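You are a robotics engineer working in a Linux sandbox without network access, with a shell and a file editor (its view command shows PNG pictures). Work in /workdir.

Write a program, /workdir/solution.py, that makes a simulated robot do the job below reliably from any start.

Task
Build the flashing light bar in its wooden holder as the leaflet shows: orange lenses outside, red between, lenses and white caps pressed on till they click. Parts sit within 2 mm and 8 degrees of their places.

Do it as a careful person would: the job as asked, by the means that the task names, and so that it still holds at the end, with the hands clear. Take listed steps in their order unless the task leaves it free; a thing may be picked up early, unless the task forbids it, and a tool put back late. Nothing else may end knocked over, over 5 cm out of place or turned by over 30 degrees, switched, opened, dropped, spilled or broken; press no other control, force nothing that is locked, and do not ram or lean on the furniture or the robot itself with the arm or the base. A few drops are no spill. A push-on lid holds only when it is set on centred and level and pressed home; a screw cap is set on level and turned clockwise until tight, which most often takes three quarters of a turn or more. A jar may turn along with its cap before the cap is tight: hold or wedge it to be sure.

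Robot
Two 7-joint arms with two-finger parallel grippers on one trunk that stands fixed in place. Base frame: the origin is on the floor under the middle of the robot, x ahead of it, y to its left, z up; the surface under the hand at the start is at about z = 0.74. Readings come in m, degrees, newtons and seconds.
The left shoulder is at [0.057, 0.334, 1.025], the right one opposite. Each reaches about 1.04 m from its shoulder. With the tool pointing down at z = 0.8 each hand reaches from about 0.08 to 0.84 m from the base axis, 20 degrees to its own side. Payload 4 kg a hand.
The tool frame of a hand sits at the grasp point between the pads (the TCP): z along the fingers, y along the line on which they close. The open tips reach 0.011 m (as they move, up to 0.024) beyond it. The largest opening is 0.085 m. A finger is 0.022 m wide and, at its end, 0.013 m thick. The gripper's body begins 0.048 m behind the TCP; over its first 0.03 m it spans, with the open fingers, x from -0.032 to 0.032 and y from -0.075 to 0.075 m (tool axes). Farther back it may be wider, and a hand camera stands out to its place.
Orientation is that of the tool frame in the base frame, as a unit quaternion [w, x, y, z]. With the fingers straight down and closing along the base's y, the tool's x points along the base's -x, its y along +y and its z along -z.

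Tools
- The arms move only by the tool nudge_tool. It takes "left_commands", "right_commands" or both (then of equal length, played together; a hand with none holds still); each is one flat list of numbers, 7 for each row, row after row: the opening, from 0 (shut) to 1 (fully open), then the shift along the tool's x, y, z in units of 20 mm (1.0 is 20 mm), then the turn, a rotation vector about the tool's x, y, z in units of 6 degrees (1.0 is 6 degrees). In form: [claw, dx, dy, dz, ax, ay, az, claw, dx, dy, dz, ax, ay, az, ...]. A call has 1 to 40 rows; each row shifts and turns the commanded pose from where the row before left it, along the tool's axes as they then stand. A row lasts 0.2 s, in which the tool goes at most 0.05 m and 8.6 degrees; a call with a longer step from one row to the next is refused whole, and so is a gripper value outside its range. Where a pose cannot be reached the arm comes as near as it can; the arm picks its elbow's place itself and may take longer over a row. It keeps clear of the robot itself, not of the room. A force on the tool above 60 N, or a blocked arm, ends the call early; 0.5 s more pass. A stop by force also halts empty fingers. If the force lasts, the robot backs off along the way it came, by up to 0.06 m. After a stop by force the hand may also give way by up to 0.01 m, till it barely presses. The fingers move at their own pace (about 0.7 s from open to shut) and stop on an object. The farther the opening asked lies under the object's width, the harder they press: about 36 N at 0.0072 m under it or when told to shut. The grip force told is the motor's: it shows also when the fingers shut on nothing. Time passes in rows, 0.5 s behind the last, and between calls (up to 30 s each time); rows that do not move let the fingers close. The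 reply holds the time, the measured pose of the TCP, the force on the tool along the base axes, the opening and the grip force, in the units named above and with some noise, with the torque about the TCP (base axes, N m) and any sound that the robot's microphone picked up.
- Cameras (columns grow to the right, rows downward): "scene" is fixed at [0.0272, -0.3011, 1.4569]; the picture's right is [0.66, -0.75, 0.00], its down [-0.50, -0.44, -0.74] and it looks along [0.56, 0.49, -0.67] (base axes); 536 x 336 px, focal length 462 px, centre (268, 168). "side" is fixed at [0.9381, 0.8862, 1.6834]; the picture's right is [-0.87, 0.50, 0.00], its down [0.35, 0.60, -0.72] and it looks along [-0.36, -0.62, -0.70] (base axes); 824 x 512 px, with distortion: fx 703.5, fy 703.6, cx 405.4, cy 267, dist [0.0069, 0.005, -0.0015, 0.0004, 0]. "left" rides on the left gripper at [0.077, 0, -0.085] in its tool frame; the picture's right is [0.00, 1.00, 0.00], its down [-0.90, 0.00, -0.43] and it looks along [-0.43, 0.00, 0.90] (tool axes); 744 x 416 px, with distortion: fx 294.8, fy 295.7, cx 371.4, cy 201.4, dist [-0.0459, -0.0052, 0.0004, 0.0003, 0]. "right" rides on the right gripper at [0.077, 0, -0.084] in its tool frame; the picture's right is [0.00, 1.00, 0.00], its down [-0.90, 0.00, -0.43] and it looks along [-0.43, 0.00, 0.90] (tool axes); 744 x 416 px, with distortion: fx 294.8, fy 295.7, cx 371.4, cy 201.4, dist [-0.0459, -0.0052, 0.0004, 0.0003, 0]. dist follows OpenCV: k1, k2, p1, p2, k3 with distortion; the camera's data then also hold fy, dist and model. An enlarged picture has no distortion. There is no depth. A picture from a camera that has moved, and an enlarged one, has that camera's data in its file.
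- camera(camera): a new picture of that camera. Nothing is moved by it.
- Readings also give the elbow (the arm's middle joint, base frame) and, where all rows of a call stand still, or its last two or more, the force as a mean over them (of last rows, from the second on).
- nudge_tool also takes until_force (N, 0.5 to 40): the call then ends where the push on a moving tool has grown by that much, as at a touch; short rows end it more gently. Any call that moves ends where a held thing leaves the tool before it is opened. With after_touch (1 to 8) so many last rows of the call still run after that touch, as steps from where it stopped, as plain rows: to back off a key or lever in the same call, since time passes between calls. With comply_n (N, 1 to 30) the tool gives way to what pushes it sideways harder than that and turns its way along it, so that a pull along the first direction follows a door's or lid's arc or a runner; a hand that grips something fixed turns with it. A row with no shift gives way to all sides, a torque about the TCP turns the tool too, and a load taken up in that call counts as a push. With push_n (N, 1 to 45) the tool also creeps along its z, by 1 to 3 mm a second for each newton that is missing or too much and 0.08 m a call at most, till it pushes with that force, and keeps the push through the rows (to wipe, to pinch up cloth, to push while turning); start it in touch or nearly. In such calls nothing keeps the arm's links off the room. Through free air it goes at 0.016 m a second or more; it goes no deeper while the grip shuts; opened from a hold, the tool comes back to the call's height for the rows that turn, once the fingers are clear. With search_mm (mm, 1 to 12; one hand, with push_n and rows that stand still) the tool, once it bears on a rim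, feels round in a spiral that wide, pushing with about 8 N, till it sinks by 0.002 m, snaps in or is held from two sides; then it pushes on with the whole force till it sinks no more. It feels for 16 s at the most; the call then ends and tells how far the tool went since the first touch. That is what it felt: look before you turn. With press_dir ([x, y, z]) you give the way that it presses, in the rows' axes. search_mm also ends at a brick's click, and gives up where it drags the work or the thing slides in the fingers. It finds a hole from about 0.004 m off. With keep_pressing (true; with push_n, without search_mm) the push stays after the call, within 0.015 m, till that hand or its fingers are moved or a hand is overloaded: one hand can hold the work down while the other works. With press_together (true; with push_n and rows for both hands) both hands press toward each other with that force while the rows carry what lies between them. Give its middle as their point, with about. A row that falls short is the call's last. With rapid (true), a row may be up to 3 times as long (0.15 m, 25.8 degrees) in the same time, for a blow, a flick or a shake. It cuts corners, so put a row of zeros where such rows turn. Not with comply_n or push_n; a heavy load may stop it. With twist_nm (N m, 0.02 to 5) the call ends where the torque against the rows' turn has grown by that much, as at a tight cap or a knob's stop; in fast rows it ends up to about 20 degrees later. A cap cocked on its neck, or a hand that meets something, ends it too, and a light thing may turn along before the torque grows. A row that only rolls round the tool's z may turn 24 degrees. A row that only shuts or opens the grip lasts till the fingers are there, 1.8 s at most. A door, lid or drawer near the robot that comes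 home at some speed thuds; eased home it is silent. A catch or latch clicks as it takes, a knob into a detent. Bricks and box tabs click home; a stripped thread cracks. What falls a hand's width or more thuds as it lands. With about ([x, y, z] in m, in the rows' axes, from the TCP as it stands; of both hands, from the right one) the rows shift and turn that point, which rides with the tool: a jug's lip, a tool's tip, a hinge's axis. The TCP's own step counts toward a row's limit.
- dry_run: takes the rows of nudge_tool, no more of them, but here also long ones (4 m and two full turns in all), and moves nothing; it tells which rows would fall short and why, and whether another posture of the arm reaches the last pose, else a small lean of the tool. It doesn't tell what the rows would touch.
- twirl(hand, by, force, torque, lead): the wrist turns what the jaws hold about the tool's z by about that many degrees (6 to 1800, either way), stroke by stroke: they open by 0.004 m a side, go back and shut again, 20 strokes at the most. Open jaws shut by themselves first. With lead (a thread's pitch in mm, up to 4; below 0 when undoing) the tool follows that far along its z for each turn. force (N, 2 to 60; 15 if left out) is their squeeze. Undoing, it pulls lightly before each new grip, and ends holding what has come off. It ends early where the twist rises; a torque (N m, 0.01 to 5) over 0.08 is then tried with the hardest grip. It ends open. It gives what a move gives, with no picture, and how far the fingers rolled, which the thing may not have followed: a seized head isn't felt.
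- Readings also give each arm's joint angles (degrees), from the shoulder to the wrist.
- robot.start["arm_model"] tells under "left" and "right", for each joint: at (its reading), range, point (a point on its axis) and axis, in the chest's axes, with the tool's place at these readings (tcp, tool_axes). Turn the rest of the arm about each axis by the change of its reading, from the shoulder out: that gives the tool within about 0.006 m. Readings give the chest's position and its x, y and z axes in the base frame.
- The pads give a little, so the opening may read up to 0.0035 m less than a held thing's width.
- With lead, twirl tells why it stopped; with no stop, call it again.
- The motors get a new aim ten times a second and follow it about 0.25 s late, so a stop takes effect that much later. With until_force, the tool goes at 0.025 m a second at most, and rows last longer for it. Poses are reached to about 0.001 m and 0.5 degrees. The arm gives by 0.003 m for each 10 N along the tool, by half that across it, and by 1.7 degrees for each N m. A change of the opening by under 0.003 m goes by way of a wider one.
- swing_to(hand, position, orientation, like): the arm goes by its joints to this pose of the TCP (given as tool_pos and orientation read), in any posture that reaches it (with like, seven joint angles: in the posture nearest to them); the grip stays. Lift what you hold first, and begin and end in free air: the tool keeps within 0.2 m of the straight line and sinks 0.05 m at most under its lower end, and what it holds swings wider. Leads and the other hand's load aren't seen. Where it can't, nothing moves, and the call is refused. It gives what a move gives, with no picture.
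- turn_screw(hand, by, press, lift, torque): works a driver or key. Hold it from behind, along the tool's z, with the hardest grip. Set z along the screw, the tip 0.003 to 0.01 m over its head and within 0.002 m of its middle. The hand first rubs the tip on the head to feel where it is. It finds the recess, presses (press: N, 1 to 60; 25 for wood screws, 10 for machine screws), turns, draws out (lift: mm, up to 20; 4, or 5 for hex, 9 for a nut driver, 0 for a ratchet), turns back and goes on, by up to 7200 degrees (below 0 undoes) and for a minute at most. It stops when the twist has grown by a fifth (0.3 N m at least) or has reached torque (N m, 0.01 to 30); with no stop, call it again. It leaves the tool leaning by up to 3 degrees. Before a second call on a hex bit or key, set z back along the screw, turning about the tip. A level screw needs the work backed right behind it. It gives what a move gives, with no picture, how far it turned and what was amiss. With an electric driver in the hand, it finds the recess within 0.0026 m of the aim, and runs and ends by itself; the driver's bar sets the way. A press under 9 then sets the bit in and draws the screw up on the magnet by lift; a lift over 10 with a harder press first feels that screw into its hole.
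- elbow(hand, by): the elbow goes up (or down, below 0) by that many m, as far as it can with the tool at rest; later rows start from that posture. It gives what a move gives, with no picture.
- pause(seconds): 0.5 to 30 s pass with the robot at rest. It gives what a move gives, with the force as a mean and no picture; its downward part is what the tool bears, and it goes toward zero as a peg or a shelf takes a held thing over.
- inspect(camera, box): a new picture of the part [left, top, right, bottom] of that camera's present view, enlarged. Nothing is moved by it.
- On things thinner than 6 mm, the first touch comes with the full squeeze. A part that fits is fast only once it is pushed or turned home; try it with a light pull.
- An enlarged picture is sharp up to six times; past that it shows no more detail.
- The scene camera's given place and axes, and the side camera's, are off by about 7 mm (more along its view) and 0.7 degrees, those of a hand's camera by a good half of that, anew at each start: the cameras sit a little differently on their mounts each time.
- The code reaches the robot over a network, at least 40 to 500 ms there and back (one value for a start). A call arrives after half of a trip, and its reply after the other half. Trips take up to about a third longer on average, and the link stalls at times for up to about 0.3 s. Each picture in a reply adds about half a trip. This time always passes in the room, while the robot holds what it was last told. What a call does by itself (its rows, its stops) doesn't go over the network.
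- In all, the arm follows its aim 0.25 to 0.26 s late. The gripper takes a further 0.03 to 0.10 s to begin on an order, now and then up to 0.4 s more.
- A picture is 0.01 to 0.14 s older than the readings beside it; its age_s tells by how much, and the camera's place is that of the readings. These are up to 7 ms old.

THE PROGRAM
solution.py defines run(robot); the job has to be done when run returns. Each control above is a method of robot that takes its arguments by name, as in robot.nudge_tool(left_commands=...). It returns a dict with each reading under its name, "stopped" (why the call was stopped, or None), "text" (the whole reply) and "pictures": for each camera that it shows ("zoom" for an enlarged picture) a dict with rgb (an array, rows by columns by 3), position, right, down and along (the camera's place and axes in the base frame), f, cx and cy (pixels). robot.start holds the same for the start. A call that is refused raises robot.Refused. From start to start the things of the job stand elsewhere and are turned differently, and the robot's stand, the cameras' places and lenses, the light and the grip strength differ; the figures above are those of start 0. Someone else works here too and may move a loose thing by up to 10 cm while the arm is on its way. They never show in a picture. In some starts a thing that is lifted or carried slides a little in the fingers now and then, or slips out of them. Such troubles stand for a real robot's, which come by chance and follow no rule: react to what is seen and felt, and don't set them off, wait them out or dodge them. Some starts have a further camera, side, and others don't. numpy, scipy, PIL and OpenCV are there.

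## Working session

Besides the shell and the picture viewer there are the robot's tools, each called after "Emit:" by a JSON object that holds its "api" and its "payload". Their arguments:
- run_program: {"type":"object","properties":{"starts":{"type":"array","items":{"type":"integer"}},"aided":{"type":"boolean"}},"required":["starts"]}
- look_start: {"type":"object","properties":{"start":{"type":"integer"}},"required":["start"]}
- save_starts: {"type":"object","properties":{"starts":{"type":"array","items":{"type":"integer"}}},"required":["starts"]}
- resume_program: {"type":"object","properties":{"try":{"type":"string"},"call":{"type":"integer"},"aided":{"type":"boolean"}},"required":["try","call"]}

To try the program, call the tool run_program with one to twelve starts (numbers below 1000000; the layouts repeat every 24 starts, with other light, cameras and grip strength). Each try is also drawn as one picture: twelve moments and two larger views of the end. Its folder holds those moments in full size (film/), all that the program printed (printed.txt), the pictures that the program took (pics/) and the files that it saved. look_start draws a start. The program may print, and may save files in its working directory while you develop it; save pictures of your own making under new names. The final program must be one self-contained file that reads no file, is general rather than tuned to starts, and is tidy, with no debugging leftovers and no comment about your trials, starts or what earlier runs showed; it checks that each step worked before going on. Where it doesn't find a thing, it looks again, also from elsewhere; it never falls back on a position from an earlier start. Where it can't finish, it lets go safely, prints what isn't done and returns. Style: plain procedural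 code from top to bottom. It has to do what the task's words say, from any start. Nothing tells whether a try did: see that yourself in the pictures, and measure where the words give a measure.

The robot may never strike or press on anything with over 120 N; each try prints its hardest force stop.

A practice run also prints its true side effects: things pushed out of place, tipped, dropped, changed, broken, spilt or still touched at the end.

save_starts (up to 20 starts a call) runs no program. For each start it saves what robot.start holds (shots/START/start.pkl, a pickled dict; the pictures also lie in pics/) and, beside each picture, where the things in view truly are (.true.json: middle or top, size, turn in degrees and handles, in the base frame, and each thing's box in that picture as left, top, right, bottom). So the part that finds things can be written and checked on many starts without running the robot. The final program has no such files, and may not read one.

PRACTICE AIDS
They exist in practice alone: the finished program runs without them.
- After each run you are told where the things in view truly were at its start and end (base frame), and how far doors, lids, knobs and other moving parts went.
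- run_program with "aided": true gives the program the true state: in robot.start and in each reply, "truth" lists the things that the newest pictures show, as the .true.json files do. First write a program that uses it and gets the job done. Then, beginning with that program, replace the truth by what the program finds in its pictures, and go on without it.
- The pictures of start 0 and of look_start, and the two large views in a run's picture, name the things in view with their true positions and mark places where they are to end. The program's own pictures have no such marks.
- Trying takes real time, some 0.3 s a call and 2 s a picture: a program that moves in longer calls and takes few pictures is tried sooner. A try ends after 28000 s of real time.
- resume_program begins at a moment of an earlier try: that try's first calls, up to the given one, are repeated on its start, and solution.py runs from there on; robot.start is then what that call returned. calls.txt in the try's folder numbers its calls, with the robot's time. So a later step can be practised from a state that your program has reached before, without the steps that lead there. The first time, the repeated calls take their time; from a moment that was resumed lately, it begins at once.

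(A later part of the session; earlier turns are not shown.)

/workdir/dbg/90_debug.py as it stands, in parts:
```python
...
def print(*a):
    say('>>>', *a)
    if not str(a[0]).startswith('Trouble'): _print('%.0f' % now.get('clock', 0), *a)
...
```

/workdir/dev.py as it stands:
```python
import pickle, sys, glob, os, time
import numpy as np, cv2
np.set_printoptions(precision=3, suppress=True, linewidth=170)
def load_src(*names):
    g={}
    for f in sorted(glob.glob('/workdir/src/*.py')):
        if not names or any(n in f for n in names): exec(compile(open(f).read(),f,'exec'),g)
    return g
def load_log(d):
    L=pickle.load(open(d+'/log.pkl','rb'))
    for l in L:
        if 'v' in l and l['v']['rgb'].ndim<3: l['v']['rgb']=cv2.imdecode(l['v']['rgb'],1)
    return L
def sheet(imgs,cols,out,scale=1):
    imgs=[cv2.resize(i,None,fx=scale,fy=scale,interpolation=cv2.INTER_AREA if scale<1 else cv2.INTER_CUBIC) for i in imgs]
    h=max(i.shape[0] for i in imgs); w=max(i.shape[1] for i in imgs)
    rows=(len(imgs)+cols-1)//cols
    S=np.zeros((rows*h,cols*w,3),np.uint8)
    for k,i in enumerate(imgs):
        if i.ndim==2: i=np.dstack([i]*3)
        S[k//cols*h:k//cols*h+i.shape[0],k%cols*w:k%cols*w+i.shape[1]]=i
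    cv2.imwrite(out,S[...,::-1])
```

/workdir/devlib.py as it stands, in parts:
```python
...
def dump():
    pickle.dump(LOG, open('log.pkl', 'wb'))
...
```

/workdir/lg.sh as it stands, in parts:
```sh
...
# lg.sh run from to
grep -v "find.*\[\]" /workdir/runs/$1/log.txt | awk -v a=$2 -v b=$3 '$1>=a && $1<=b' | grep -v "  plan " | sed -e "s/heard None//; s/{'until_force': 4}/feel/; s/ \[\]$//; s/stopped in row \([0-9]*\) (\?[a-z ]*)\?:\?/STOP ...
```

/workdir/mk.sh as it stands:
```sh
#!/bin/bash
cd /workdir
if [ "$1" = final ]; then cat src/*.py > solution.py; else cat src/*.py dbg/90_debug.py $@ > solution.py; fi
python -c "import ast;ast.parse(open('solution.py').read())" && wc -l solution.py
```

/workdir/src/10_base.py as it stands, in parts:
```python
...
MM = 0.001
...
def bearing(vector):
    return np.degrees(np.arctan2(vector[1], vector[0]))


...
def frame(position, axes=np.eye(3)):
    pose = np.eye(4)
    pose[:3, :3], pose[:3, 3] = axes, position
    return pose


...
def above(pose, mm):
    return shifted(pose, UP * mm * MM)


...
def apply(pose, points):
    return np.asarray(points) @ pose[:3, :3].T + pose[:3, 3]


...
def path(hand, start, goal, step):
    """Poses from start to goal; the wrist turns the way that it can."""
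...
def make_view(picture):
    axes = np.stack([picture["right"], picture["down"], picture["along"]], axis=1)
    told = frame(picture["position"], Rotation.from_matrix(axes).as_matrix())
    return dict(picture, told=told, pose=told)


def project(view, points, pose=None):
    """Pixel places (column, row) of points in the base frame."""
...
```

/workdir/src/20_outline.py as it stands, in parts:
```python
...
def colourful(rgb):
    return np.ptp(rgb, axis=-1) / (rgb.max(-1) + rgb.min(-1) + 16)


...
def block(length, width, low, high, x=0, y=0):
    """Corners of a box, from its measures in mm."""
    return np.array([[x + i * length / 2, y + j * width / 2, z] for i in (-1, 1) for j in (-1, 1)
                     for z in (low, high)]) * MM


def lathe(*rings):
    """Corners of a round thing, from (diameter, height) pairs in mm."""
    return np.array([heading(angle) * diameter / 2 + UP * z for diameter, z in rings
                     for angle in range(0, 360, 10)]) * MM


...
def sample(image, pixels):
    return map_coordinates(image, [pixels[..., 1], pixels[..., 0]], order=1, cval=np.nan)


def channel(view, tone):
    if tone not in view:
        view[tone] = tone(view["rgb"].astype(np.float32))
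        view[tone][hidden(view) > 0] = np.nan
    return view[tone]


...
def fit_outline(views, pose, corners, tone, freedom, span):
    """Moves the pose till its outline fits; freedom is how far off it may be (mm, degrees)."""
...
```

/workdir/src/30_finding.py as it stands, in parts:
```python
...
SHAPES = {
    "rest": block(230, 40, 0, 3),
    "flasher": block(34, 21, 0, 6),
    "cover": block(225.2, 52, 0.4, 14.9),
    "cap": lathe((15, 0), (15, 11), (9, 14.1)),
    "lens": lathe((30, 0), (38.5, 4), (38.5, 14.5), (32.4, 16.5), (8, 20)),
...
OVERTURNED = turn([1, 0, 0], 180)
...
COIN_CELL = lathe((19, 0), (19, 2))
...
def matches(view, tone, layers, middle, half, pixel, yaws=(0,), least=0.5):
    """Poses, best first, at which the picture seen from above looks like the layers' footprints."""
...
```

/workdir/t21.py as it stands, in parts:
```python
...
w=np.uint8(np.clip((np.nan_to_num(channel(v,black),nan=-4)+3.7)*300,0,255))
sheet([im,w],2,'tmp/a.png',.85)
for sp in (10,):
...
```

```bash
cd /workdir && for s in 24 29 34; do echo == $s; grep -E "WIPE|>>>|DROP|plate |TAKE|press_dir" runs/037_start$s/log.txt | sed "s/{'push_n.*}//; s/heard None//; s/  */ /g" | cut -c1-110 | tr '\n' ';' | cut -c1-3300; echo; done
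```

```text
== 24
 114.3 TAKE flasher left; 131.5 DROP rim [-3.1 0.4 0. ]; 143.5 TAKE flasher left; 164.6 DROP rim [1.9 1.8 0. ]; 173.2 TAKE flasher left; 194.1 DROP rim [-2.9 -2.5 0. ]; 201.4 TAKE flasher left; 231.8 TAKE flasher left; 250.6 DROP rim [2.5 2.4 0. ]; 265.0 >>> Trouble: the flasher is not in its place; 275.1 plate True; 299.0 TAKE flasher left; 314.3 >>> Trouble: the fingers did not close on the flasher as they should; 321.8 plate True; 333.9 TAKE flasher left; 363.8 WIPE from [-0.4 3.0 1.5](11.5 -0.1 -1.5); 363.8 WIPE flasher [2.9 -71.6 15.5] right yaw -30 [-4.9 -0.7 0.0]; 378.7 play right miss [2.4 1.1 -0.2] F [1.4, -0.5, 3.6] w 0.0/15N []; 381.0 WIPE gave [-0.1 -1.3 -0.3](0.0 0.0 0.2); 381.0 WIPE from [-3.2 -3.6 3.9](-8.6 4.7 1.2); 381.0 WIPE flasher [-3.6 -20.7 17.9] left yaw -0 [5.1 -4.6 0.0]; 397.6 play left miss [-1.4 0.8 -2.5] F [-1.5, 1.4, 5.5] w 0.1/15N []; 400.1 WIPE gave [0.9 0.2 -0.7](0.0 0.0 0.2); 407.6 TAKE flasher left; 444.8 >>> The light bar is built.; 448.7 >>> verdict GOOD;

== 29
 130.5 TAKE flasher left; 152.0 DROP rim [2.3 1.7 0. ]; 166.0 TAKE flasher left; 202.5 TAKE flasher left; 222.2 DROP rim [3.1 0.1 0. ]; 230.2 TAKE flasher left; 258.0 TAKE flasher left; 277.6 DROP rim [-0.1 -2.8 0. ]; 284.1 TAKE flasher left; 295.7 >>> Trouble: the fingers did not close on the flasher as they should; 303.7 plate True; 313.8 TAKE flasher left; 323.3 >>> Trouble: the fingers met something on the way to the flasher; 331.9 plate True; 341.0 TAKE flasher left; 367.8 TAKE flasher left; 388.0 DROP rim [2.4 0.9 0. ]; 410.8 >>> Trouble: the flasher is not in its place; 423.5 plate True; 447.8 TAKE flasher left; 502.0 TAKE flasher right; 541.0 TAKE flasher right; 574.6 WIPE from [4.8 0.6 2.6](0.4 -9.9 -1.5); 574.6 WIPE flasher [0.6 67.2 16.6] left yaw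 90 [-0.8 6.8 0.0]; 589.8 play left miss [0.1 -1.6 -0.9] F [1.1, -1.9, 4.0] w 0.0/22N []; 592.3 >>> Trouble: the flasher is not where it was seen; 600.3 plate True; 603.6 WIPE from [1.8 0.0 2.2](2.5 -9.1 -1.8); 603.6 WIPE flasher [0.1 70.2 16.2] left yaw -0 [-0.1 3.8 0.0]; 628.5 play left miss [-1.1 0.2 -2.5] F [-0.6, -1.6, 2.7] w 0.2/23N []; 631.4 WIPE gave [-0.7 0.6 -0.2](0.0 0.0 0.2); 640.5 TAKE flasher left; 667.8 TAKE flasher left; 699.6 TAKE flasher right; 738.6 >>> The light bar is built.; 742.5 >>> verdict GOOD;

== 34
 133.4 TAKE flasher left; 156.3 DROP rim [0.5 2.6 0. ]; 164.2 TAKE flasher left; 186.9 DROP rim [2.1 2.5 0. ]; 203.4 TAKE flasher left; 225.1 DROP rim [-2.5 -3. 0. ]; 230.3 TAKE flasher left; 261.9 TAKE flasher left; 283.3 DROP rim [-2.5 1. 0. ]; 298.1 >>> Trouble: the flasher is not in its place; 308.1 plate True; 358.3 TAKE flasher left; 411.9 TAKE flasher left; 446.6 WIPE from [0.5 2.0 1.5](9.5 -3.4 3.5); 446.6 WIPE flasher [1.7 71.5 15.5] left yaw 30 [-4.0 1.0 0.0]; 468.7 play left miss [0.4 -0.2 0.0] F [1.7, -0.5, 3.4] w 0.1/26N []; 471.4 WIPE gave [-1.4 0.1 -1.5](0.0 0.0 0.3); 471.4 WIPE from [-5.7 4.8 0.8](29.6 -6.1 -3.3); 471.4 WIPE flasher [5.1 -66.3 14.8] right yaw -90 [-3.0 -8.2 0.0]; 501.4 play right miss [-0.0 0.0 -2.0] F [0.1, 0.5, 1.6] w 0.2/26N []; 504.3 >>> Trouble: the flasher is not where it was seen; 517.3 plate True; 527.0 WIPE from [-3.9 0.2 -1.1](0.7 7.0 3.8); 527.0 WIPE flasher [0.5 -68.1 12.9] left yaw 90 [-0.2 -5.9 0.0]; 562.9 play left miss [0.6 2.7 -0.4] F [0.1, 1.2, 3.5] w 0.0/26N []; 565.8 WIPE gave [-2.4 -0.3 1.1](-0.6 9.3 3.9); 565.8 WIPE from [-2.4 -0.3 1.1](-0.6 9.3 3.9); 565.8 WIPE flasher [0.1 -69.6 15.1] left yaw 60 [0.5 -4.3 0.0]; 578.5 play left miss [-0.5 0.8 -0.6] F [0.4, 0.6, 3.9] w 0.0/26N []; 581.2 WIPE gave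 [-3.9 -0.1 0.1](0.5 8.9 4.3); 581.2 WIPE from [-3.9 -0.1 0.1](0.5 8.9 4.3); 581.2 WIPE flasher [0.2 -68.1 14.1] left yaw 90 [0.1 -5.9 0.0]; 594.2 play left miss [1.0 1.4 -0.9] F [0.2, 0.3, 3.9] w 0.1/26N []; 596.9 WIPE gave [-1.5 0.3 2.4](-0.6 9.5 4.5); 625.1 TAKE flasher right; 674.1 TAKE flasher left; 703.8 TAKE flasher left; 744.8 TAKE flasher right; 800.1 >>> The light bar is built.; 804.9 >>> verdict GOOD;
```

```bash
cd /workdir && ./mk.sh final && awk 'length>124' solution.py | wc -l && python -m pyflakes solution.py 2>/dev/null; rm -rf tmp/src_038; cp -r src tmp/src_038; md5sum solution.py
```

```text
1560 solution.py
0
9d1a8724377881f1f690ba0d9675cd6d  solution.py
```

Emit:
{"api": "run_program", "payload": {"starts": [18,19,20,21,22,23]}}

```text
start 18: the program ran to its end; ended at 565 s after 250 calls; force stops 0; side effects: none; picture: runs/038_start18/film.png
truly, at the start (base frame, m): flasher unit middle [0.705, 0.2, 0.743], turned 134.0 degrees; flasher unit middle [0.438, 0.103, 0.743], turned -161.0 degrees; flasher unit middle [0.498, 0.123, 0.747], turned -86.0 degrees; flasher unit middle [0.712, 0.11, 0.743], turned -103.0 degrees; black front cover middle [0.709, -0.051, 0.748], turned -89.0 degrees; white post cap middle [0.574, 0.235, 0.747], turned -69.0 degrees; white post cap middle [0.775, 0.083, 0.747], turned -110.0 degrees; orange lens middle [0.487, -0.125, 0.75], turned 27.0 degrees; red lens middle [0.509, -0.052, 0.75], turned -113.0 degrees; red lens middle [0.584, -0.163, 0.75], turned -112.0 degrees; orange lens middle [0.507, -0.209, 0.75], turned -132.0 degrees; teal round cell middle [0.55, 0.345, 0.751], turned -90.0 degrees; red signal lamp middle [0.49, 0.36, 0.752], turned -89.0 degrees; teal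 round cell middle [0.6, 0.345, 0.751], turned -90.0 degrees; spacer sleeve middle [0.68, 0.308, 0.756], turned -90.0 degrees; grey back plate middle [0.625, 0.005, 0.763], turned -90.0 degrees
truly, at the end (base frame, m): flasher unit middle [0.625, 0.028, 0.757], turned -90.0 degrees; flasher unit middle [0.626, -0.067, 0.757], turned -90.0 degrees; flasher unit middle [0.626, -0.019, 0.757], turned -90.0 degrees; flasher unit middle [0.626, 0.077, 0.757], turned -90.0 degrees; black front cover middle [0.626, 0.004, 0.762], turned -90.0 degrees; white post cap middle [0.626, 0.108, 0.777], turned -69.0 degrees; white post cap middle [0.626, -0.098, 0.777], turned -111.0 degrees; orange lens middle [0.626, 0.076, 0.774], turned 89.0 degrees; red lens middle [0.626, -0.02, 0.774], turned -116.0 degrees; red lens middle [0.626, 0.028, 0.774], turned -108.0 degrees; orange lens middle [0.626, -0.068, 0.774], turned -131.0 degrees; blue relay middle [0.497, 0.462, 0.758], turned -95.0 degrees; green signal lamp middle [0.49, 0.41, 0.752], turned -85.0 degrees; red signal lamp middle [0.49, 0.36, 0.752], turned -89.0 degrees; yellow t-shirt middle [0.579, -0.425, 0.778]; yellow fuse carrier middle [0.497, 0.51, 0.752], turned -86.0 degrees
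The light bar is built.

start 19: the program ran to its end; ended at 1734 s after 531 calls; force stops 0; side effects: none; picture: runs/038_start19/film.png
truly, at the start (base frame, m): flasher unit middle [0.615, 0.037, 0.743], turned -91.0 degrees; flasher unit middle [0.636, 0.161, 0.743], turned -145.0 degrees; flasher unit middle [0.53, -0.056, 0.743], turned -82.0 degrees; flasher unit middle [0.749, -0.145, 0.743], turned 70.0 degrees; black front cover middle [0.83, -0.068, 0.748], turned -102.0 degrees; white post cap middle [0.757, 0.031, 0.747], turned -105.0 degrees; white post cap middle [0.691, 0.143, 0.747], turned -69.0 degrees; orange lens middle [0.588, -0.19, 0.75], turned -79.0 degrees; red lens middle [0.564, -0.118, 0.75], turned 66.0 degrees; red lens middle [0.691, -0.274, 0.75], turned 6.0 degrees; orange lens middle [0.597, -0.282, 0.75], turned -84.0 degrees; red signal lamp middle [0.54, 0.26, 0.752], turned -89.0 degrees; teal round cell middle [0.6, 0.245, 0.751], turned -90.0 degrees; teal round cell middle [0.65, 0.245, 0.751], turned -90.0 degrees; green signal lamp middle [0.54, 0.31, 0.752], turned -85.0 degrees; blue relay middle [0.547, 0.362, 0.758], turned -95.0 degrees
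truly, at the end (base frame, m): flasher unit middle [0.676, -0.12, 0.757], turned -90.0 degrees; flasher unit middle [0.675, -0.168, 0.757], turned -90.0 degrees; flasher unit middle [0.676, -0.071, 0.757], turned -90.0 degrees; flasher unit middle [0.675, -0.023, 0.757], turned -90.0 degrees; black front cover middle [0.676, -0.095, 0.762], turned -90.0 degrees; white post cap middle [0.676, -0.198, 0.777], turned -119.0 degrees; white post cap middle [0.676, 0.008, 0.777], turned -68.0 degrees; orange lens middle [0.676, -0.023, 0.774], turned -82.0 degrees; red lens middle [0.676, -0.119, 0.774], turned 69.0 degrees; red lens middle [0.676, -0.071, 0.774], turned 8.0 degrees; orange lens middle [0.676, -0.167, 0.774], turned -87.0 degrees; blue relay middle [0.547, 0.362, 0.758], turned -95.0 degrees; yellow fuse carrier middle [0.547, 0.41, 0.752], turned -86.0 degrees; brown probe block middle [0.547, 0.455, 0.752], turned -92.0 degrees; green signal lamp middle [0.54, 0.31, 0.752], turned -85.0 degrees; red signal lamp middle [0.54, 0.26, 0.752], turned -89.0 degrees
Trouble: the flasher slipped out of the fingers
Trouble: the flasher is not where it was seen
Trouble: the flasher is not where it was seen
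Trouble: the flasher is not where it was seen
Trouble: the fingers met something on the way to the flasher
Trouble: the flasher is not where it was seen
Trouble: the fingers met something on the way to the flasher
Trouble: the flasher is not where it was seen
Trouble: the fingers met something on the way to the flasher
Trouble: the flasher is not where it was seen
The light bar is built.

start 20: the program ran to its end; ended at 535 s after 255 calls; force stops 0; side effects: none; picture: runs/038_start20/film.png
truly, at the start (base frame, m): flasher unit middle [0.508, -0.098, 0.743], turned 19.0 degrees; flasher unit middle [0.579, 0.169, 0.743], turned 158.0 degrees; flasher unit middle [0.704, -0.002, 0.743], turned 72.0 degrees; flasher unit middle [0.673, 0.198, 0.743], turned 23.0 degrees; black front cover middle [0.676, -0.205, 0.748], turned 108.0 degrees; white post cap middle [0.555, 0.125, 0.747], turned -102.0 degrees; white post cap middle [0.691, 0.138, 0.747], turned -58.0 degrees; orange lens middle [0.452, -0.168, 0.75], turned 68.0 degrees; red lens middle [0.434, -0.073, 0.75], turned -111.0 degrees; red lens middle [0.559, -0.265, 0.75], turned -112.0 degrees; orange lens middle [0.47, -0.237, 0.75], turned 47.0 degrees; teal round cell middle [0.5, 0.295, 0.751], turned -90.0 degrees; red signal lamp middle [0.44, 0.31, 0.752], turned -89.0 degrees; teal round cell middle [0.55, 0.295, 0.751], turned -90.0 degrees; grey back plate middle [0.575, -0.045, 0.763], turned -90.0 degrees; yellow t-shirt middle [0.529, -0.475, 0.778]
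truly, at the end (base frame, m): flasher unit middle [0.575, 0.027, 0.757], turned -90.0 degrees; flasher unit middle [0.574, -0.069, 0.757], turned -90.0 degrees; flasher unit middle [0.575, -0.117, 0.757], turned -90.0 degrees; flasher unit middle [0.575, -0.021, 0.757], turned -90.0 degrees; black front cover middle [0.575, -0.045, 0.762], turned 90.0 degrees; white post cap middle [0.575, 0.058, 0.777], turned -102.0 degrees; white post cap middle [0.575, -0.148, 0.777], turned -58.0 degrees; orange lens middle [0.575, 0.027, 0.774], turned 74.0 degrees; red lens middle [0.575, -0.021, 0.774], turned -37.0 degrees; red lens middle [0.575, -0.069, 0.774], turned -118.0 degrees; orange lens middle [0.574, -0.117, 0.774], turned 48.0 degrees; blue relay middle [0.447, 0.412, 0.758], turned -95.0 degrees; yellow fuse carrier middle [0.447, 0.46, 0.752], turned -86.0 degrees; green signal lamp middle [0.44, 0.36, 0.752], turned -85.0 degrees; yellow t-shirt middle [0.529, -0.475, 0.778]; brown probe block middle [0.447, 0.505, 0.752], turned -92.0 degrees
The light bar is built.

start 21: the program ran to its end; ended at 562 s after 243 calls; force stops 0; side effects: none; picture: runs/038_start21/film.png
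truly, at the start (base frame, m): flasher unit middle [0.43, 0.229, 0.743], turned 180.0 degrees; flasher unit middle [0.631, 0.172, 0.743], turned 61.0 degrees; flasher unit middle [0.545, -0.193, 0.743], turned -18.0 degrees; flasher unit middle [0.423, -0.257, 0.743], turned -51.0 degrees; black front cover middle [0.7, -0.031, 0.748], turned -97.0 degrees; white post cap middle [0.515, 0.152, 0.747], turned -97.0 degrees; white post cap middle [0.603, 0.129, 0.747], turned -69.0 degrees; orange lens middle [0.48, -0.177, 0.75], turned -100.0 degrees; red lens middle [0.434, -0.086, 0.75], turned -159.0 degrees; red lens middle [0.568, -0.258, 0.75], turned 12.0 degrees; orange lens middle [0.484, -0.257, 0.75], turned -71.0 degrees; spacer sleeve middle [0.63, 0.258, 0.756], turned -90.0 degrees; teal round cell middle [0.5, 0.295, 0.751], turned -90.0 degrees; teal round cell middle [0.55, 0.295, 0.751], turned -90.0 degrees; grey back plate middle [0.575, -0.045, 0.763], turned -90.0 degrees; red signal lamp middle [0.44, 0.31, 0.752], turned -89.0 degrees
truly, at the end (base frame, m): flasher unit middle [0.574, 0.027, 0.757], turned -90.0 degrees; flasher unit middle [0.574, -0.021, 0.757], turned -90.0 degrees; flasher unit middle [0.574, -0.069, 0.757], turned -90.0 degrees; flasher unit middle [0.575, -0.117, 0.757], turned -90.0 degrees; black front cover middle [0.575, -0.044, 0.762], turned -90.0 degrees; white post cap middle [0.574, 0.058, 0.777], turned -97.0 degrees; white post cap middle [0.574, -0.148, 0.777], turned -68.0 degrees; orange lens middle [0.575, 0.028, 0.774], turned -103.0 degrees; red lens middle [0.575, -0.068, 0.774], turned -97.0 degrees; red lens middle [0.575, -0.02, 0.774], turned 8.0 degrees; orange lens middle [0.574, -0.116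, 0.774], turned -73.0 degrees; blue relay middle [0.447, 0.412, 0.758], turned -95.0 degrees; yellow fuse carrier middle [0.447, 0.46, 0.752], turned -86.0 degrees; yellow t-shirt middle [0.529, -0.475, 0.778]; green signal lamp middle [0.44, 0.36, 0.752], turned -85.0 degrees; brown probe block middle [0.447, 0.505, 0.752], turned -92.0 degrees
The light bar is built.

start 22: the program ran to its end; ended at 536 s after 248 calls; force stops 0; side effects: none; picture: runs/038_start22/film.png
truly, at the start (base frame, m): flasher unit middle [0.47, -0.121, 0.743], turned 86.0 degrees; flasher unit middle [0.608, 0.17, 0.743], turned 127.0 degrees; flasher unit middle [0.742, 0.016, 0.743], turned 172.0 degrees; flasher unit middle [0.463, 0.181, 0.743], turned 26.0 degrees; black front cover middle [0.749, -0.168, 0.748], turned -102.0 degrees; white post cap middle [0.586, 0.183, 0.747], turned -71.0 degrees; white post cap middle [0.657, 0.184, 0.747], turned -76.0 degrees; orange lens middle [0.489, -0.185, 0.75], turned -121.0 degrees; red lens middle [0.54, -0.116, 0.75], turned -83.0 degrees; red lens middle [0.645, -0.253, 0.75], turned -65.0 degrees; orange lens middle [0.509, -0.27, 0.75], turned -99.0 degrees; grey back plate middle [0.625, -0.045, 0.763], turned -90.0 degrees; teal round cell middle [0.55, 0.295, 0.751], turned -90.0 degrees; teal round cell middle [0.6, 0.295, 0.751], turned -90.0 degrees; spacer sleeve middle [0.68, 0.258, 0.756], turned -90.0 degrees; red signal lamp middle [0.49, 0.31, 0.752], turned -89.0 degrees
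truly, at the end (base frame, m): flasher unit middle [0.625, -0.117, 0.757], turned -90.0 degrees; flasher unit middle [0.626, 0.027, 0.757], turned -90.0 degrees; flasher unit middle [0.626, -0.021, 0.757], turned -90.0 degrees; flasher unit middle [0.625, -0.069, 0.757], turned -90.0 degrees; black front cover middle [0.625, -0.044, 0.762], turned -90.0 degrees; white post cap middle [0.626, 0.058, 0.777], turned -71.0 degrees; white post cap middle [0.626, -0.148, 0.777], turned -75.0 degrees; orange lens middle [0.625, 0.028, 0.774], turned -64.0 degrees; red lens middle [0.625, -0.068, 0.774], turned -84.0 degrees; red lens middle [0.625, -0.02, 0.774], turned -63.0 degrees; orange lens middle [0.625, -0.116, 0.774], turned -101.0 degrees; blue relay middle [0.497, 0.412, 0.758], turned -95.0 degrees; yellow fuse carrier middle [0.497, 0.46, 0.752], turned -86.0 degrees; green signal lamp middle [0.49, 0.36, 0.752], turned -85.0 degrees; brown probe block middle [0.497, 0.505, 0.752], turned -92.0 degrees; red signal lamp middle [0.49, 0.31, 0.752], turned -89.0 degrees
The light bar is built.

start 23: the program ran to its end; ended at 585 s after 271 calls; force stops 0; side effects: none; picture: runs/038_start23/film.png
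truly, at the start (base frame, m): flasher unit middle [0.694, 0.158, 0.743], turned -39.0 degrees; flasher unit middle [0.455, 0.247, 0.743], turned -16.0 degrees; flasher unit middle [0.725, 0.054, 0.743], turned 162.0 degrees; flasher unit middle [0.584, -0.237, 0.743], turned 179.0 degrees; black front cover middle [0.708, -0.152, 0.748], turned -100.0 degrees; white post cap middle [0.581, 0.139, 0.747], turned 40.0 degrees; white post cap middle [0.716, 0.096, 0.747], turned -66.0 degrees; orange lens middle [0.481, -0.189, 0.75], turned -78.0 degrees; red lens middle [0.43, -0.092, 0.75], turned -76.0 degrees; red lens middle [0.527, -0.264, 0.75], turned -87.0 degrees; orange lens middle [0.443, -0.247, 0.75], turned -88.0 degrees; teal round cell middle [0.5, 0.295, 0.751], turned -90.0 degrees; red signal lamp middle [0.44, 0.31, 0.752], turned -89.0 degrees; grey back plate middle [0.575, -0.045, 0.763], turned -90.0 degrees; teal round cell middle [0.55, 0.295, 0.751], turned -90.0 degrees; spacer sleeve middle [0.63, 0.258, 0.756], turned -90.0 degrees
truly, at the end (base frame, m): flasher unit middle [0.575, -0.021, 0.757], turned -90.0 degrees; flasher unit middle [0.576, 0.027, 0.757], turned -90.0 degrees; flasher unit middle [0.576, -0.069, 0.757], turned -90.0 degrees; flasher unit middle [0.575, -0.117, 0.757], turned -90.0 degrees; black front cover middle [0.576, -0.045, 0.762], turned -90.0 degrees; white post cap middle [0.576, 0.058, 0.777], turned 40.0 degrees; white post cap middle [0.576, -0.148, 0.777], turned -67.0 degrees; orange lens middle [0.576, 0.027, 0.774], turned -78.0 degrees; red lens middle [0.576, -0.021, 0.774], turned 2.0 degrees; red lens middle [0.576, -0.069, 0.774], turned -90.0 degrees; orange lens middle [0.576, -0.117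, 0.774], turned -44.0 degrees; blue relay middle [0.447, 0.412, 0.758], turned -95.0 degrees; yellow fuse carrier middle [0.447, 0.46, 0.752], turned -86.0 degrees; green signal lamp middle [0.44, 0.36, 0.752], turned -85.0 degrees; yellow t-shirt middle [0.529, -0.475, 0.778]; brown probe block middle [0.447, 0.505, 0.752], turned -92.0 degrees
Trouble: the flasher is not where it was seen
The light bar is built.
```

View /workdir/runs/038_start19/film.png

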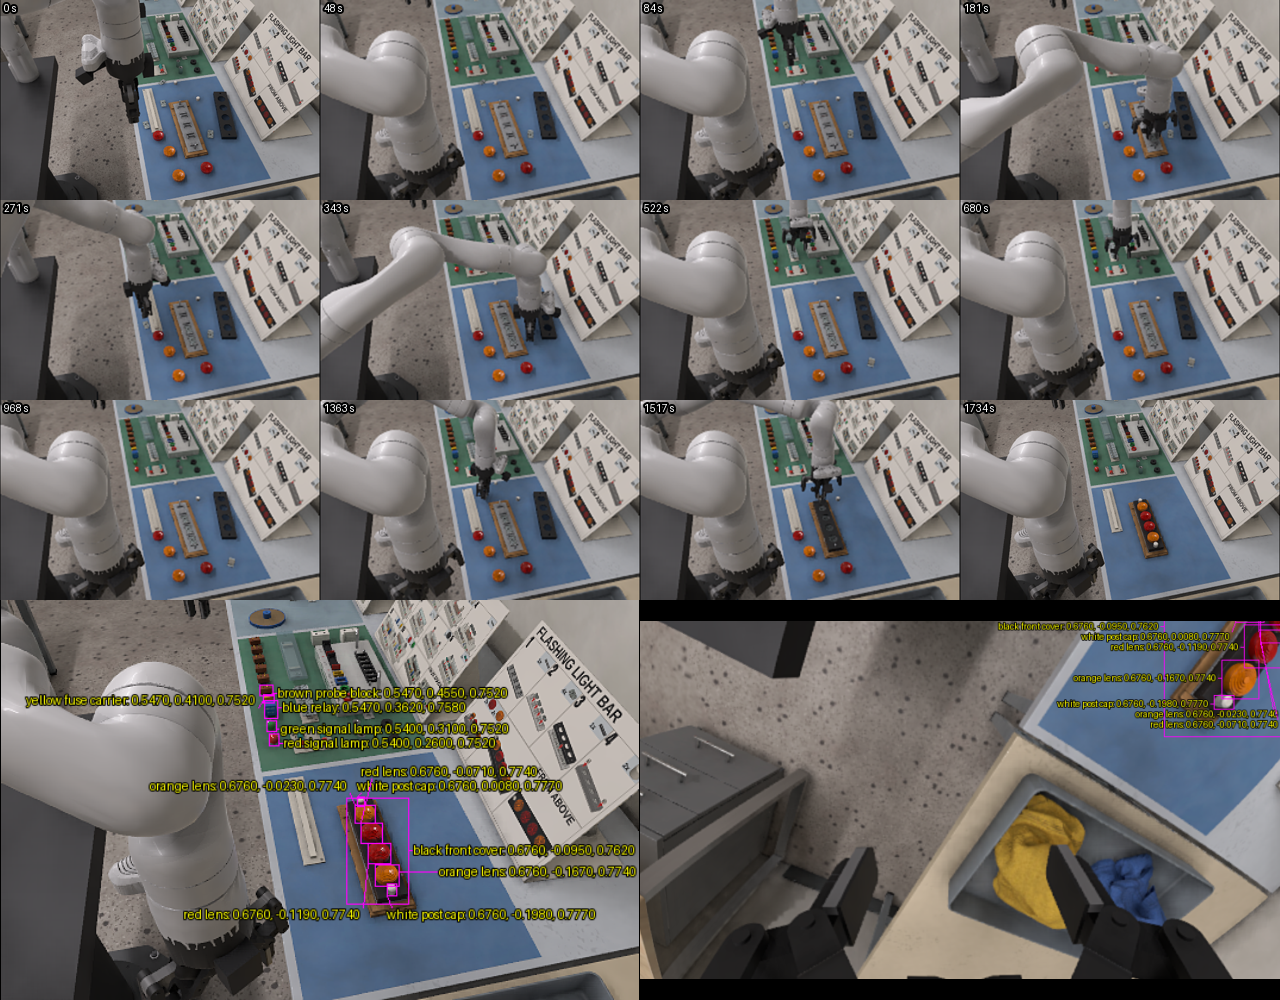

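```bash
cd /workdir; grep -E "inspect|camera" runs/038_start19/calls.txt | awk '{printf "%s:%d ",$1,$2}'; ls runs/038_start19/pics/*.png | wc -l;  ls runs/038_start19/pics/*.png | head -3
```

```text
4:14 6:18 8:24 10:29 12:33 14:41 16:45 20:57 22:62 24:67 26:72 28:76 30:84 32:88 34:125 48:167 55:181 62:202 74:239 82:254 89:271 101:303 108:318 115:334 127:365 135:386 137:390 139:405 141:421 145:447 147:463 151:483 155:502 157:522 161:533 165:542 169:566 171:579 175:603 177:620 181:638 185:656 188:681 192:696 196:706 198:729 202:741 206:752 208:768 212:777 216:787 220:799 225:809 229:820 233:831 237:851 239:865 243:890 245:904 249:923 253:940 255:955 259:964 263:974 267:984 272:995 276:1005 280:1015 282:1033 286:1041 290:1052 294:1063 299:1075 303:1086 307:1096 311:1121 313:1136 317:1158 319:1171 323:1192 327:1212 331:1234 335:1251 337:1267 341:1294 343:1314 366:1380 374:1396 382:1414 388:1431 390:1439 402:1463 415:1493 419:1505 434:1534 448:1568 465:1600 467:1609 482:1635 497:1664 512:1690 527:1719 529:1727 107
runs/038_start19/pics/000_left.png
runs/038_start19/pics/000_right.png
runs/038_start19/pics/000_scene.png
```

```bash
cd /workdir && cat > pv.py <<'E'
from dev import *
import json
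# pv.py run cols scale from to : the program's pictures
fs=sorted(glob.glob(sys.argv[1]+'/pics/*zoom.png'))[int(sys.argv[4]):int(sys.argv[5])]
ims=[]
for i,f in enumerate(fs):
    im=cv2.imread(f)[...,::-1].copy(); d=json.load(open(f[:-3]+'json')); p=np.array(d['position']); a=np.array(d['along'])
    cv2.putText(im,'%d %s'%(i+int(sys.argv[4]),np.round(p[:2],2)),(5,40),0,1.4,(255,255,0),3); ims.append(im)
sheet(ims,int(sys.argv[2]),'tmp/a.png',float(sys.argv[3]))
E
python pv.py runs/038_start19 5 .34 22 62
```

```text
(no output)
```

View /workdir/tmp/a.png

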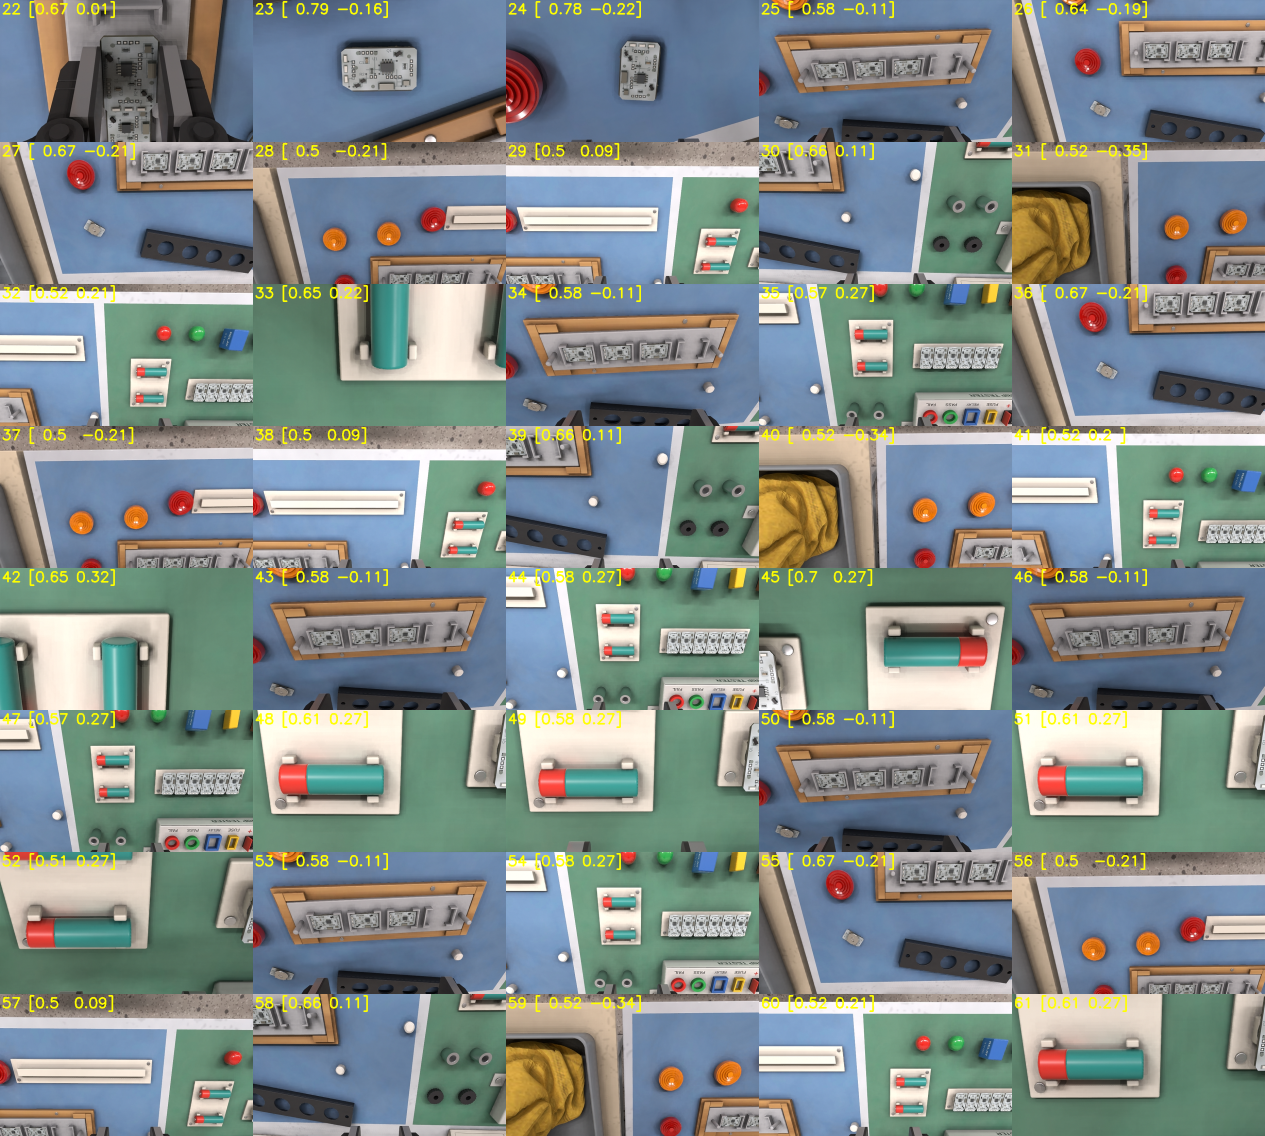

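```bash
cd /workdir && cat > t24.py <<'E'
from dev import *
import json
g=load_src(); globals().update(g)
def unaided(run,i):
    f=sorted(glob.glob(run+'/pics/*zoom.png'))[i]; d=json.load(open(f[:-3]+'json')); d['rgb']=cv2.imread(f)[...,::-1].copy()
    return make_view({k:(np.array(v) if isinstance(v,list) else v) for k,v in d.items()})
if __name__=='__main__':
  ims=[]
  for i in (26,27,36,55,25,34):
    v=unaided('runs/038_start19',i); mid=np.array([.76,-.25,.74])
    layers = [(SHAPES["flasher"], 1), (COIN_CELL, 0)]
    pl=matches(v,white,layers,mid,(.04,.04),MM,range(0,180,6),.2)
    print(i,[(p[:2,3],round(bearing(p[:,0]))) for p in pl[:3]],len(matches(v,white,layers,mid,(.04,.04),MM,range(0,180,6),.35)))
    for place in pl[:1]:
            rough = above(place @ frame([0, 0, 0], OVERTURNED), 6)
            pose, score = fit_outline([v], rough, block(34, 21, 3.6, 4.8), white, (4, 4, 0.1, 0, 0, 8), 4)
            print('  ',score,[np.median(sample(channel(v, white), project(v, apply(pose, points)))).round(2) for points in (block(3, 8, 3.6, 3.6, -13.5), block(3, 8, 3.6, 3.6, 13.5), COIN_CELL * 0.75)])
            p=project(v,pose[:3,3]); ims.append(cv2.resize(cv2.getRectSubPix(v['rgb'],(100,100),tuple(map(float,p))),(200,200),interpolation=cv2.INTER_CUBIC))
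  # all logged face-down flashers
  N=[]
  for run in sorted(glob.glob('runs/0*_start*')):
    if int(run[5:8])<22 or not os.path.exists(run+'/log.pkl'): continue
    for k,l in enumerate(pickle.load(open(run+'/log.pkl','rb'))):
        v=l['v']
        for t in l.get('truth') or []:
            if 'flasher' in t['name'] and t['tilt']>165 and t['centre'][2]<.765 and not l['kind']:
                p=project(v,np.array(t['centre']))
                if 40<p[0]<704 and 40<p[1]<376: N.append((run,k,l['tag'],t))
  print(len(N),len({(n[0],tuple(np.round(n[3]['centre'],2))) for n in N})); pickle.dump(N,open('tmp/backs.pkl','wb'))
  sheet(ims,6,'tmp/a.png')
E
python t24.py; python pv.py runs/038_start19 5 .34 72 92; cp tmp/a.png tmp/b.png; python t24.py >/dev/null
```

```text
26 [(array([ 0.784, -0.263]), 54), (array([ 0.773, -0.286]), 72), (array([ 0.778, -0.249]), 138)] 1
   0.5666666666666667 [np.float32(3.11), np.float32(3.15), np.float32(3.03)]
27 [(array([ 0.784, -0.264]), 54), (array([ 0.77 , -0.286]), 54), (array([ 0.78 , -0.251]), 138)] 1
   0.575 [np.float32(3.12), np.float32(3.15), np.float32(3.03)]
36 [(array([ 0.785, -0.264]), 54), (array([ 0.773, -0.287]), 72), (array([ 0.78 , -0.251]), 138)] 1
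   0.5833333333333334 [np.float32(3.13), np.float32(3.16), np.float32(3.04)]
55 [(array([ 0.785, -0.264]), 54), (array([ 0.773, -0.287]), 72), (array([ 0.779, -0.25 ]), 138)] 1
   0.5583333333333333 [np.float32(3.1), np.float32(3.13), np.float32(3.02)]
25 [(array([ 0.786, -0.263]), 54), (array([ 0.771, -0.285]), 54), (array([ 0.78 , -0.249]), 138)] 1
   0.5833333333333334 [np.float32(3.01), np.float32(2.96), np.float32(2.93)]
34 [(array([ 0.786, -0.263]), 54), (array([ 0.771, -0.285]), 54), (array([ 0.78 , -0.249]), 138)] 1
   0.5833333333333334 [np.float32(3.04), np.float32(2.96), np.float32(2.95)]
19 7
```

View /workdir/tmp/a.png

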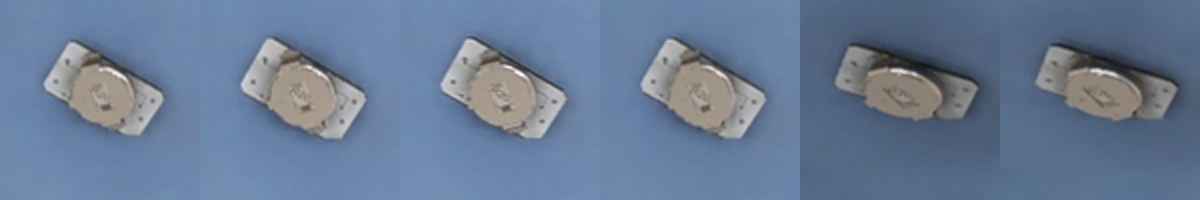

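```bash
cd /workdir && cat > t25.py <<'E'
from t24 import *
N=pickle.load(open('tmp/backs.pkl','rb')); D=[]; C={}
for run,k,tag,t in N:
    if run not in C: C={run:load_log(run)}
    D.append((run[5:].replace('_start',' ')+' %d'%k,C[run][k]['v'],np.array(t['centre']),t))
for i in list(range(25,93)):
    v=unaided('runs/038_start19',i); c=np.array([.7845,-.2635,.743]); p=project(v,c)
    if 60<p[0]<700 and 40<p[1]<376 and i not in (27,36,34,43,46,50,53,55) and i<92: D.append(('19 %d'%i,v,c,None))
pickle.dump(D,open('tmp/backs_views.pkl','wb'))
ims=[]
for name,v,c,t in D:
    p=project(v,c); s=int(v['f']*.027/np.linalg.norm(v['pose'][:3,3]-c))
    im=cv2.resize(cv2.getRectSubPix(v['rgb'],(2*s,2*s),tuple(map(float,p))),(156,156),interpolation=cv2.INTER_CUBIC)
    cv2.putText(im,name,(2,12),0,.45,(255,255,0),1)
    if t: cv2.putText(im,'z%.3f t%d'%(c[2],t['tilt']),(2,152),0,.45,(255,255,0),1)
    ims.append(im)
sheet(ims,8,'tmp/a.png'); print(len(D))
E
python t25.py
```

```text
31
```

View /workdir/tmp/a.png

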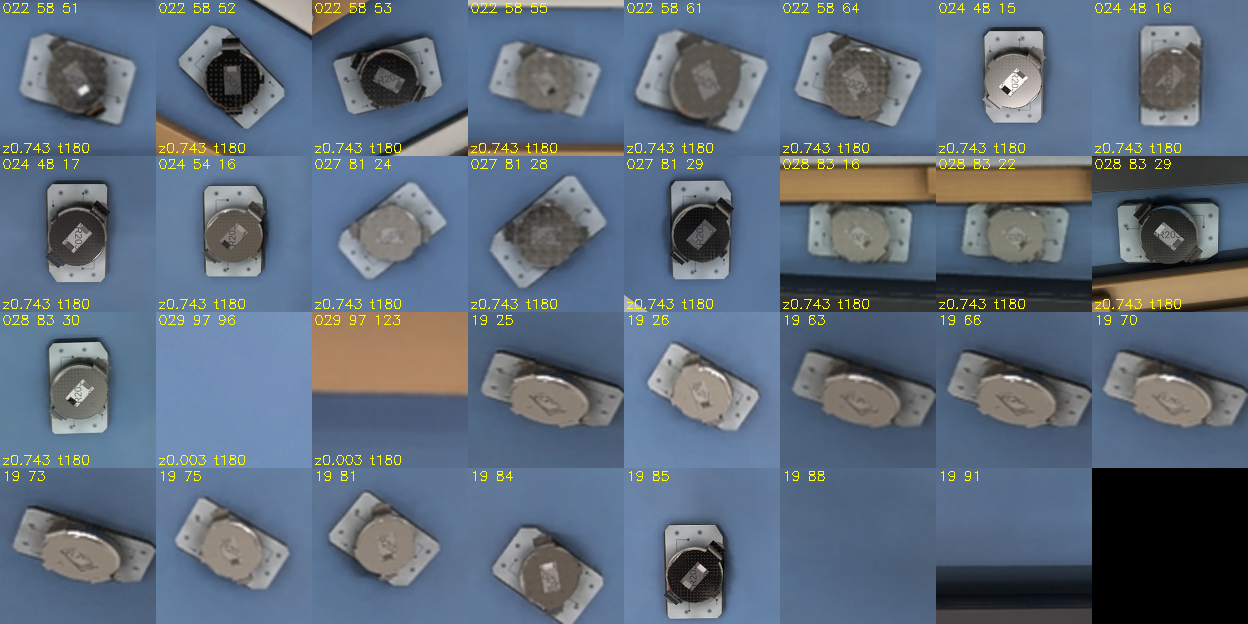

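```bash
cd /workdir && cat > t26.py <<'E'
from t24 import *
from multiprocessing import Pool
def grey(rgb): return -colourful(rgb)
BACK=np.vstack([block(34,16,3.6,4.8),block(29,21,3.6,4.8),COIN_CELL])
DISC=lathe(*((d,0) for d in (4,8,11,14,16)))
def cands(v,mid,half):
    out=[]
    for name,tone,cell,lik in (('grey',grey,1,.5),('white',white,0,.35)):
        for place in matches(v,tone,[(SHAPES['flasher'],1),(COIN_CELL,cell)],mid,half,MM,range(0,180,6),lik)[:25]:
            rough=above(place@frame([0,0,0],OVERTURNED),6)
            pose,score=fit_outline([v],rough,BACK if cell else block(34,21,3.6,4.8),tone,(4,4,.1,0,0,8),4)
            if score<.4: continue
            S=lambda t,p: sample(channel(v,t),project(v,apply(pose,p)))
            ends=min(np.median(S(white,block(3,8,3.6,3.6,x))) for x in (-13.5,13.5)); d=-S(dark,DISC)
            out.append(dict(name=name,pos=pose[:3,3],score=score,ends=ends,cell=np.median(S(white,COIN_CELL*.75)),col=np.median(S(colourful,DISC)),plain=np.median(d)-np.quantile(d,.12),ecol=max(np.median(S(colourful,block(3,8,3.6,3.6,x))) for x in (-13.5,13.5))))
    return out
def fmt(c): return '%s q%.2f e%.2f c%.2f col%.2f/%.2f pl%.2f'%(c['name'],c['score'],c['ends'],c['cell'],c['col'],c['ecol'],c['plain'])
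def neg(a):
    run,k=a
    if k<0: v=unaided(run,-k); T=[dict(name='flasher',centre=[.7845,-.2635,.743],tilt=180)]
    else: l=load_log(run)[k]; v=l['v']; T=l['truth']
    e=v['pose']; mid=e[:3,3]+e[:3,2]*(.74-e[2,3])/e[2,2]; R=[]
    for c in cands(v,mid,(.125,.19) if v['f']<800 else (.04,.04)):
        t=min(T,key=lambda t:np.linalg.norm(c['pos'][:2]-t['centre'][:2]))
        c['is']=(t['name'][:7]+('-down' if t['tilt']>150 else '')) if np.linalg.norm(c['pos'][:2]-t['centre'][:2])<.012 else 'other'; c['at']=(run[5:],k); R.append(c)
    return R
if __name__=='__main__':
    for name,v,c,t in pickle.load(open('tmp/backs_views.pkl','rb')):
        if c[2]>.7: print(name,[fmt(x) for x in cands(v,np.append(c[:2],.74),(.012,.012)) if np.linalg.norm(x['pos'][:2]-c[:2])<.006])
    jobs=[('runs/038_start19',-i) for i in (29,30,32,33,35,42,44,45,48,49,52)]
    for run in sorted(glob.glob('runs/032_start1[23][0159]'))+['runs/036_start41','runs/036_start39','runs/028_start83']:
        L=pickle.load(open(run+'/log.pkl','rb')); jobs+=[(run,k) for k,l in enumerate(L) if l['tag']=='survey'][:7]+[(run,k) for k,l in enumerate(L) if l['tag']=='look_again'][:3]
    with Pool(2) as P: R=sum(P.map(neg,jobs),[])
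    pickle.dump(R,open('tmp/t26.pkl','wb')); print(len(jobs),len(R))
E
time python t26.py
```

```text
022 58 51 ['grey q0.96 e3.05 c2.67 col0.03/0.04 pl0.11', 'white q0.58 e3.04 c2.68 col0.03/0.04 pl0.10']
022 58 52 ['grey q0.88 e3.04 c2.13 col0.03/0.05 pl0.16', 'white q0.62 e3.04 c2.15 col0.03/0.05 pl0.17']
022 58 53 ['grey q0.94 e3.01 c2.37 col0.01/0.04 pl0.22', 'white q0.62 e2.95 c2.42 col0.01/0.04 pl0.19']
022 58 55 ['grey q0.81 e3.05 c2.86 col0.05/0.04 pl0.05', 'white q0.62 e3.05 c2.86 col0.05/0.04 pl0.04']
022 58 61 ['grey q0.95 e3.07 c2.75 col0.05/0.04 pl0.01', 'white q0.60 e3.05 c2.75 col0.05/0.04 pl0.01']
022 58 64 ['grey q0.87 e3.05 c2.79 col0.05/0.04 pl0.08', 'white q0.64 e3.06 c2.78 col0.05/0.04 pl0.09']
024 48 15 ['grey q0.94 e3.14 c3.08 col0.03/0.02 pl0.13']
024 48 16 ['grey q0.88 e3.11 c2.75 col0.07/0.02 pl0.03', 'white q0.58 e3.08 c2.74 col0.07/0.02 pl0.03']
024 48 17 ['grey q0.94 e3.06 c2.56 col0.03/0.02 pl0.12', 'white q0.57 e3.05 c2.56 col0.03/0.02 pl0.13']
024 54 16 ['grey q0.90 e3.12 c2.74 col0.08/0.02 pl0.03', 'white q0.61 e3.08 c2.74 col0.08/0.02 pl0.03']
027 81 24 ['grey q0.79 e3.09 c2.99 col0.03/0.05 pl0.02', 'white q0.61 e3.09 c2.99 col0.03/0.05 pl0.02']
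027 81 28 ['grey q0.80 e3.04 c2.76 col0.04/0.06 pl0.08', 'white q0.59 e3.03 c2.76 col0.04/0.06 pl0.08']
027 81 29 ['grey q0.93 e3.04 c2.35 col0.02/0.05 pl0.19', 'white q0.55 e3.04 c2.36 col0.02/0.05 pl0.20']
028 83 16 ['grey q0.86 e3.02 c2.95 col0.04/0.04 pl0.02', 'white q0.62 e2.98 c2.95 col0.04/0.05 pl0.03']
028 83 22 ['grey q0.86 e2.97 c2.93 col0.04/0.05 pl0.02', 'white q0.56 e2.96 c2.93 col0.04/0.05 pl0.02']
028 83 29 ['grey q0.53 e3.08 c2.57 col0.02/0.04 pl0.18', 'white q0.72 e3.05 c2.53 col0.02/0.04 pl0.17']
028 83 30 ['grey q0.93 e3.11 c2.87 col0.03/0.04 pl0.08', 'white q0.62 e3.11 c2.88 col0.03/0.04 pl0.08']
19 25 ['grey q0.87 e2.98 c2.93 col0.08/0.01 pl0.05', 'white q0.58 e2.96 c2.93 col0.08/0.01 pl0.09']
19 26 ['grey q0.81 e3.15 c3.03 col0.07/0.01 pl0.02', 'white q0.57 e3.11 c3.03 col0.07/0.01 pl0.04']
19 63 ['grey q0.86 e2.94 c2.89 col0.08/0.01 pl0.03', 'white q0.57 e2.93 c2.89 col0.08/0.01 pl0.06']
19 66 ['grey q0.87 e2.96 c2.92 col0.08/0.01 pl0.06', 'white q0.57 e2.95 c2.92 col0.08/0.01 pl0.10']
19 70 ['grey q0.86 e3.00 c2.96 col0.08/0.01 pl0.06', 'white q0.59 e3.00 c2.96 col0.08/0.01 pl0.06']
19 73 ['grey q0.86 e2.98 c2.94 col0.08/0.01 pl0.06', 'white q0.57 e2.98 c2.94 col0.08/0.01 pl0.07']
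19 75 ['grey q0.85 e3.10 c2.99 col0.07/0.01 pl0.04', 'white q0.57 e3.07 c2.99 col0.07/0.01 pl0.04']
19 81 ['grey q0.92 e3.09 c2.95 col0.08/0.01 pl0.02', 'white q0.49 e3.08 c2.95 col0.08/0.01 pl0.02']
19 84 []
19 85 []
19 88 []
19 91 []
84 459
real	5m16.037s
user	9m6.491s
sys	0m1.842s
```

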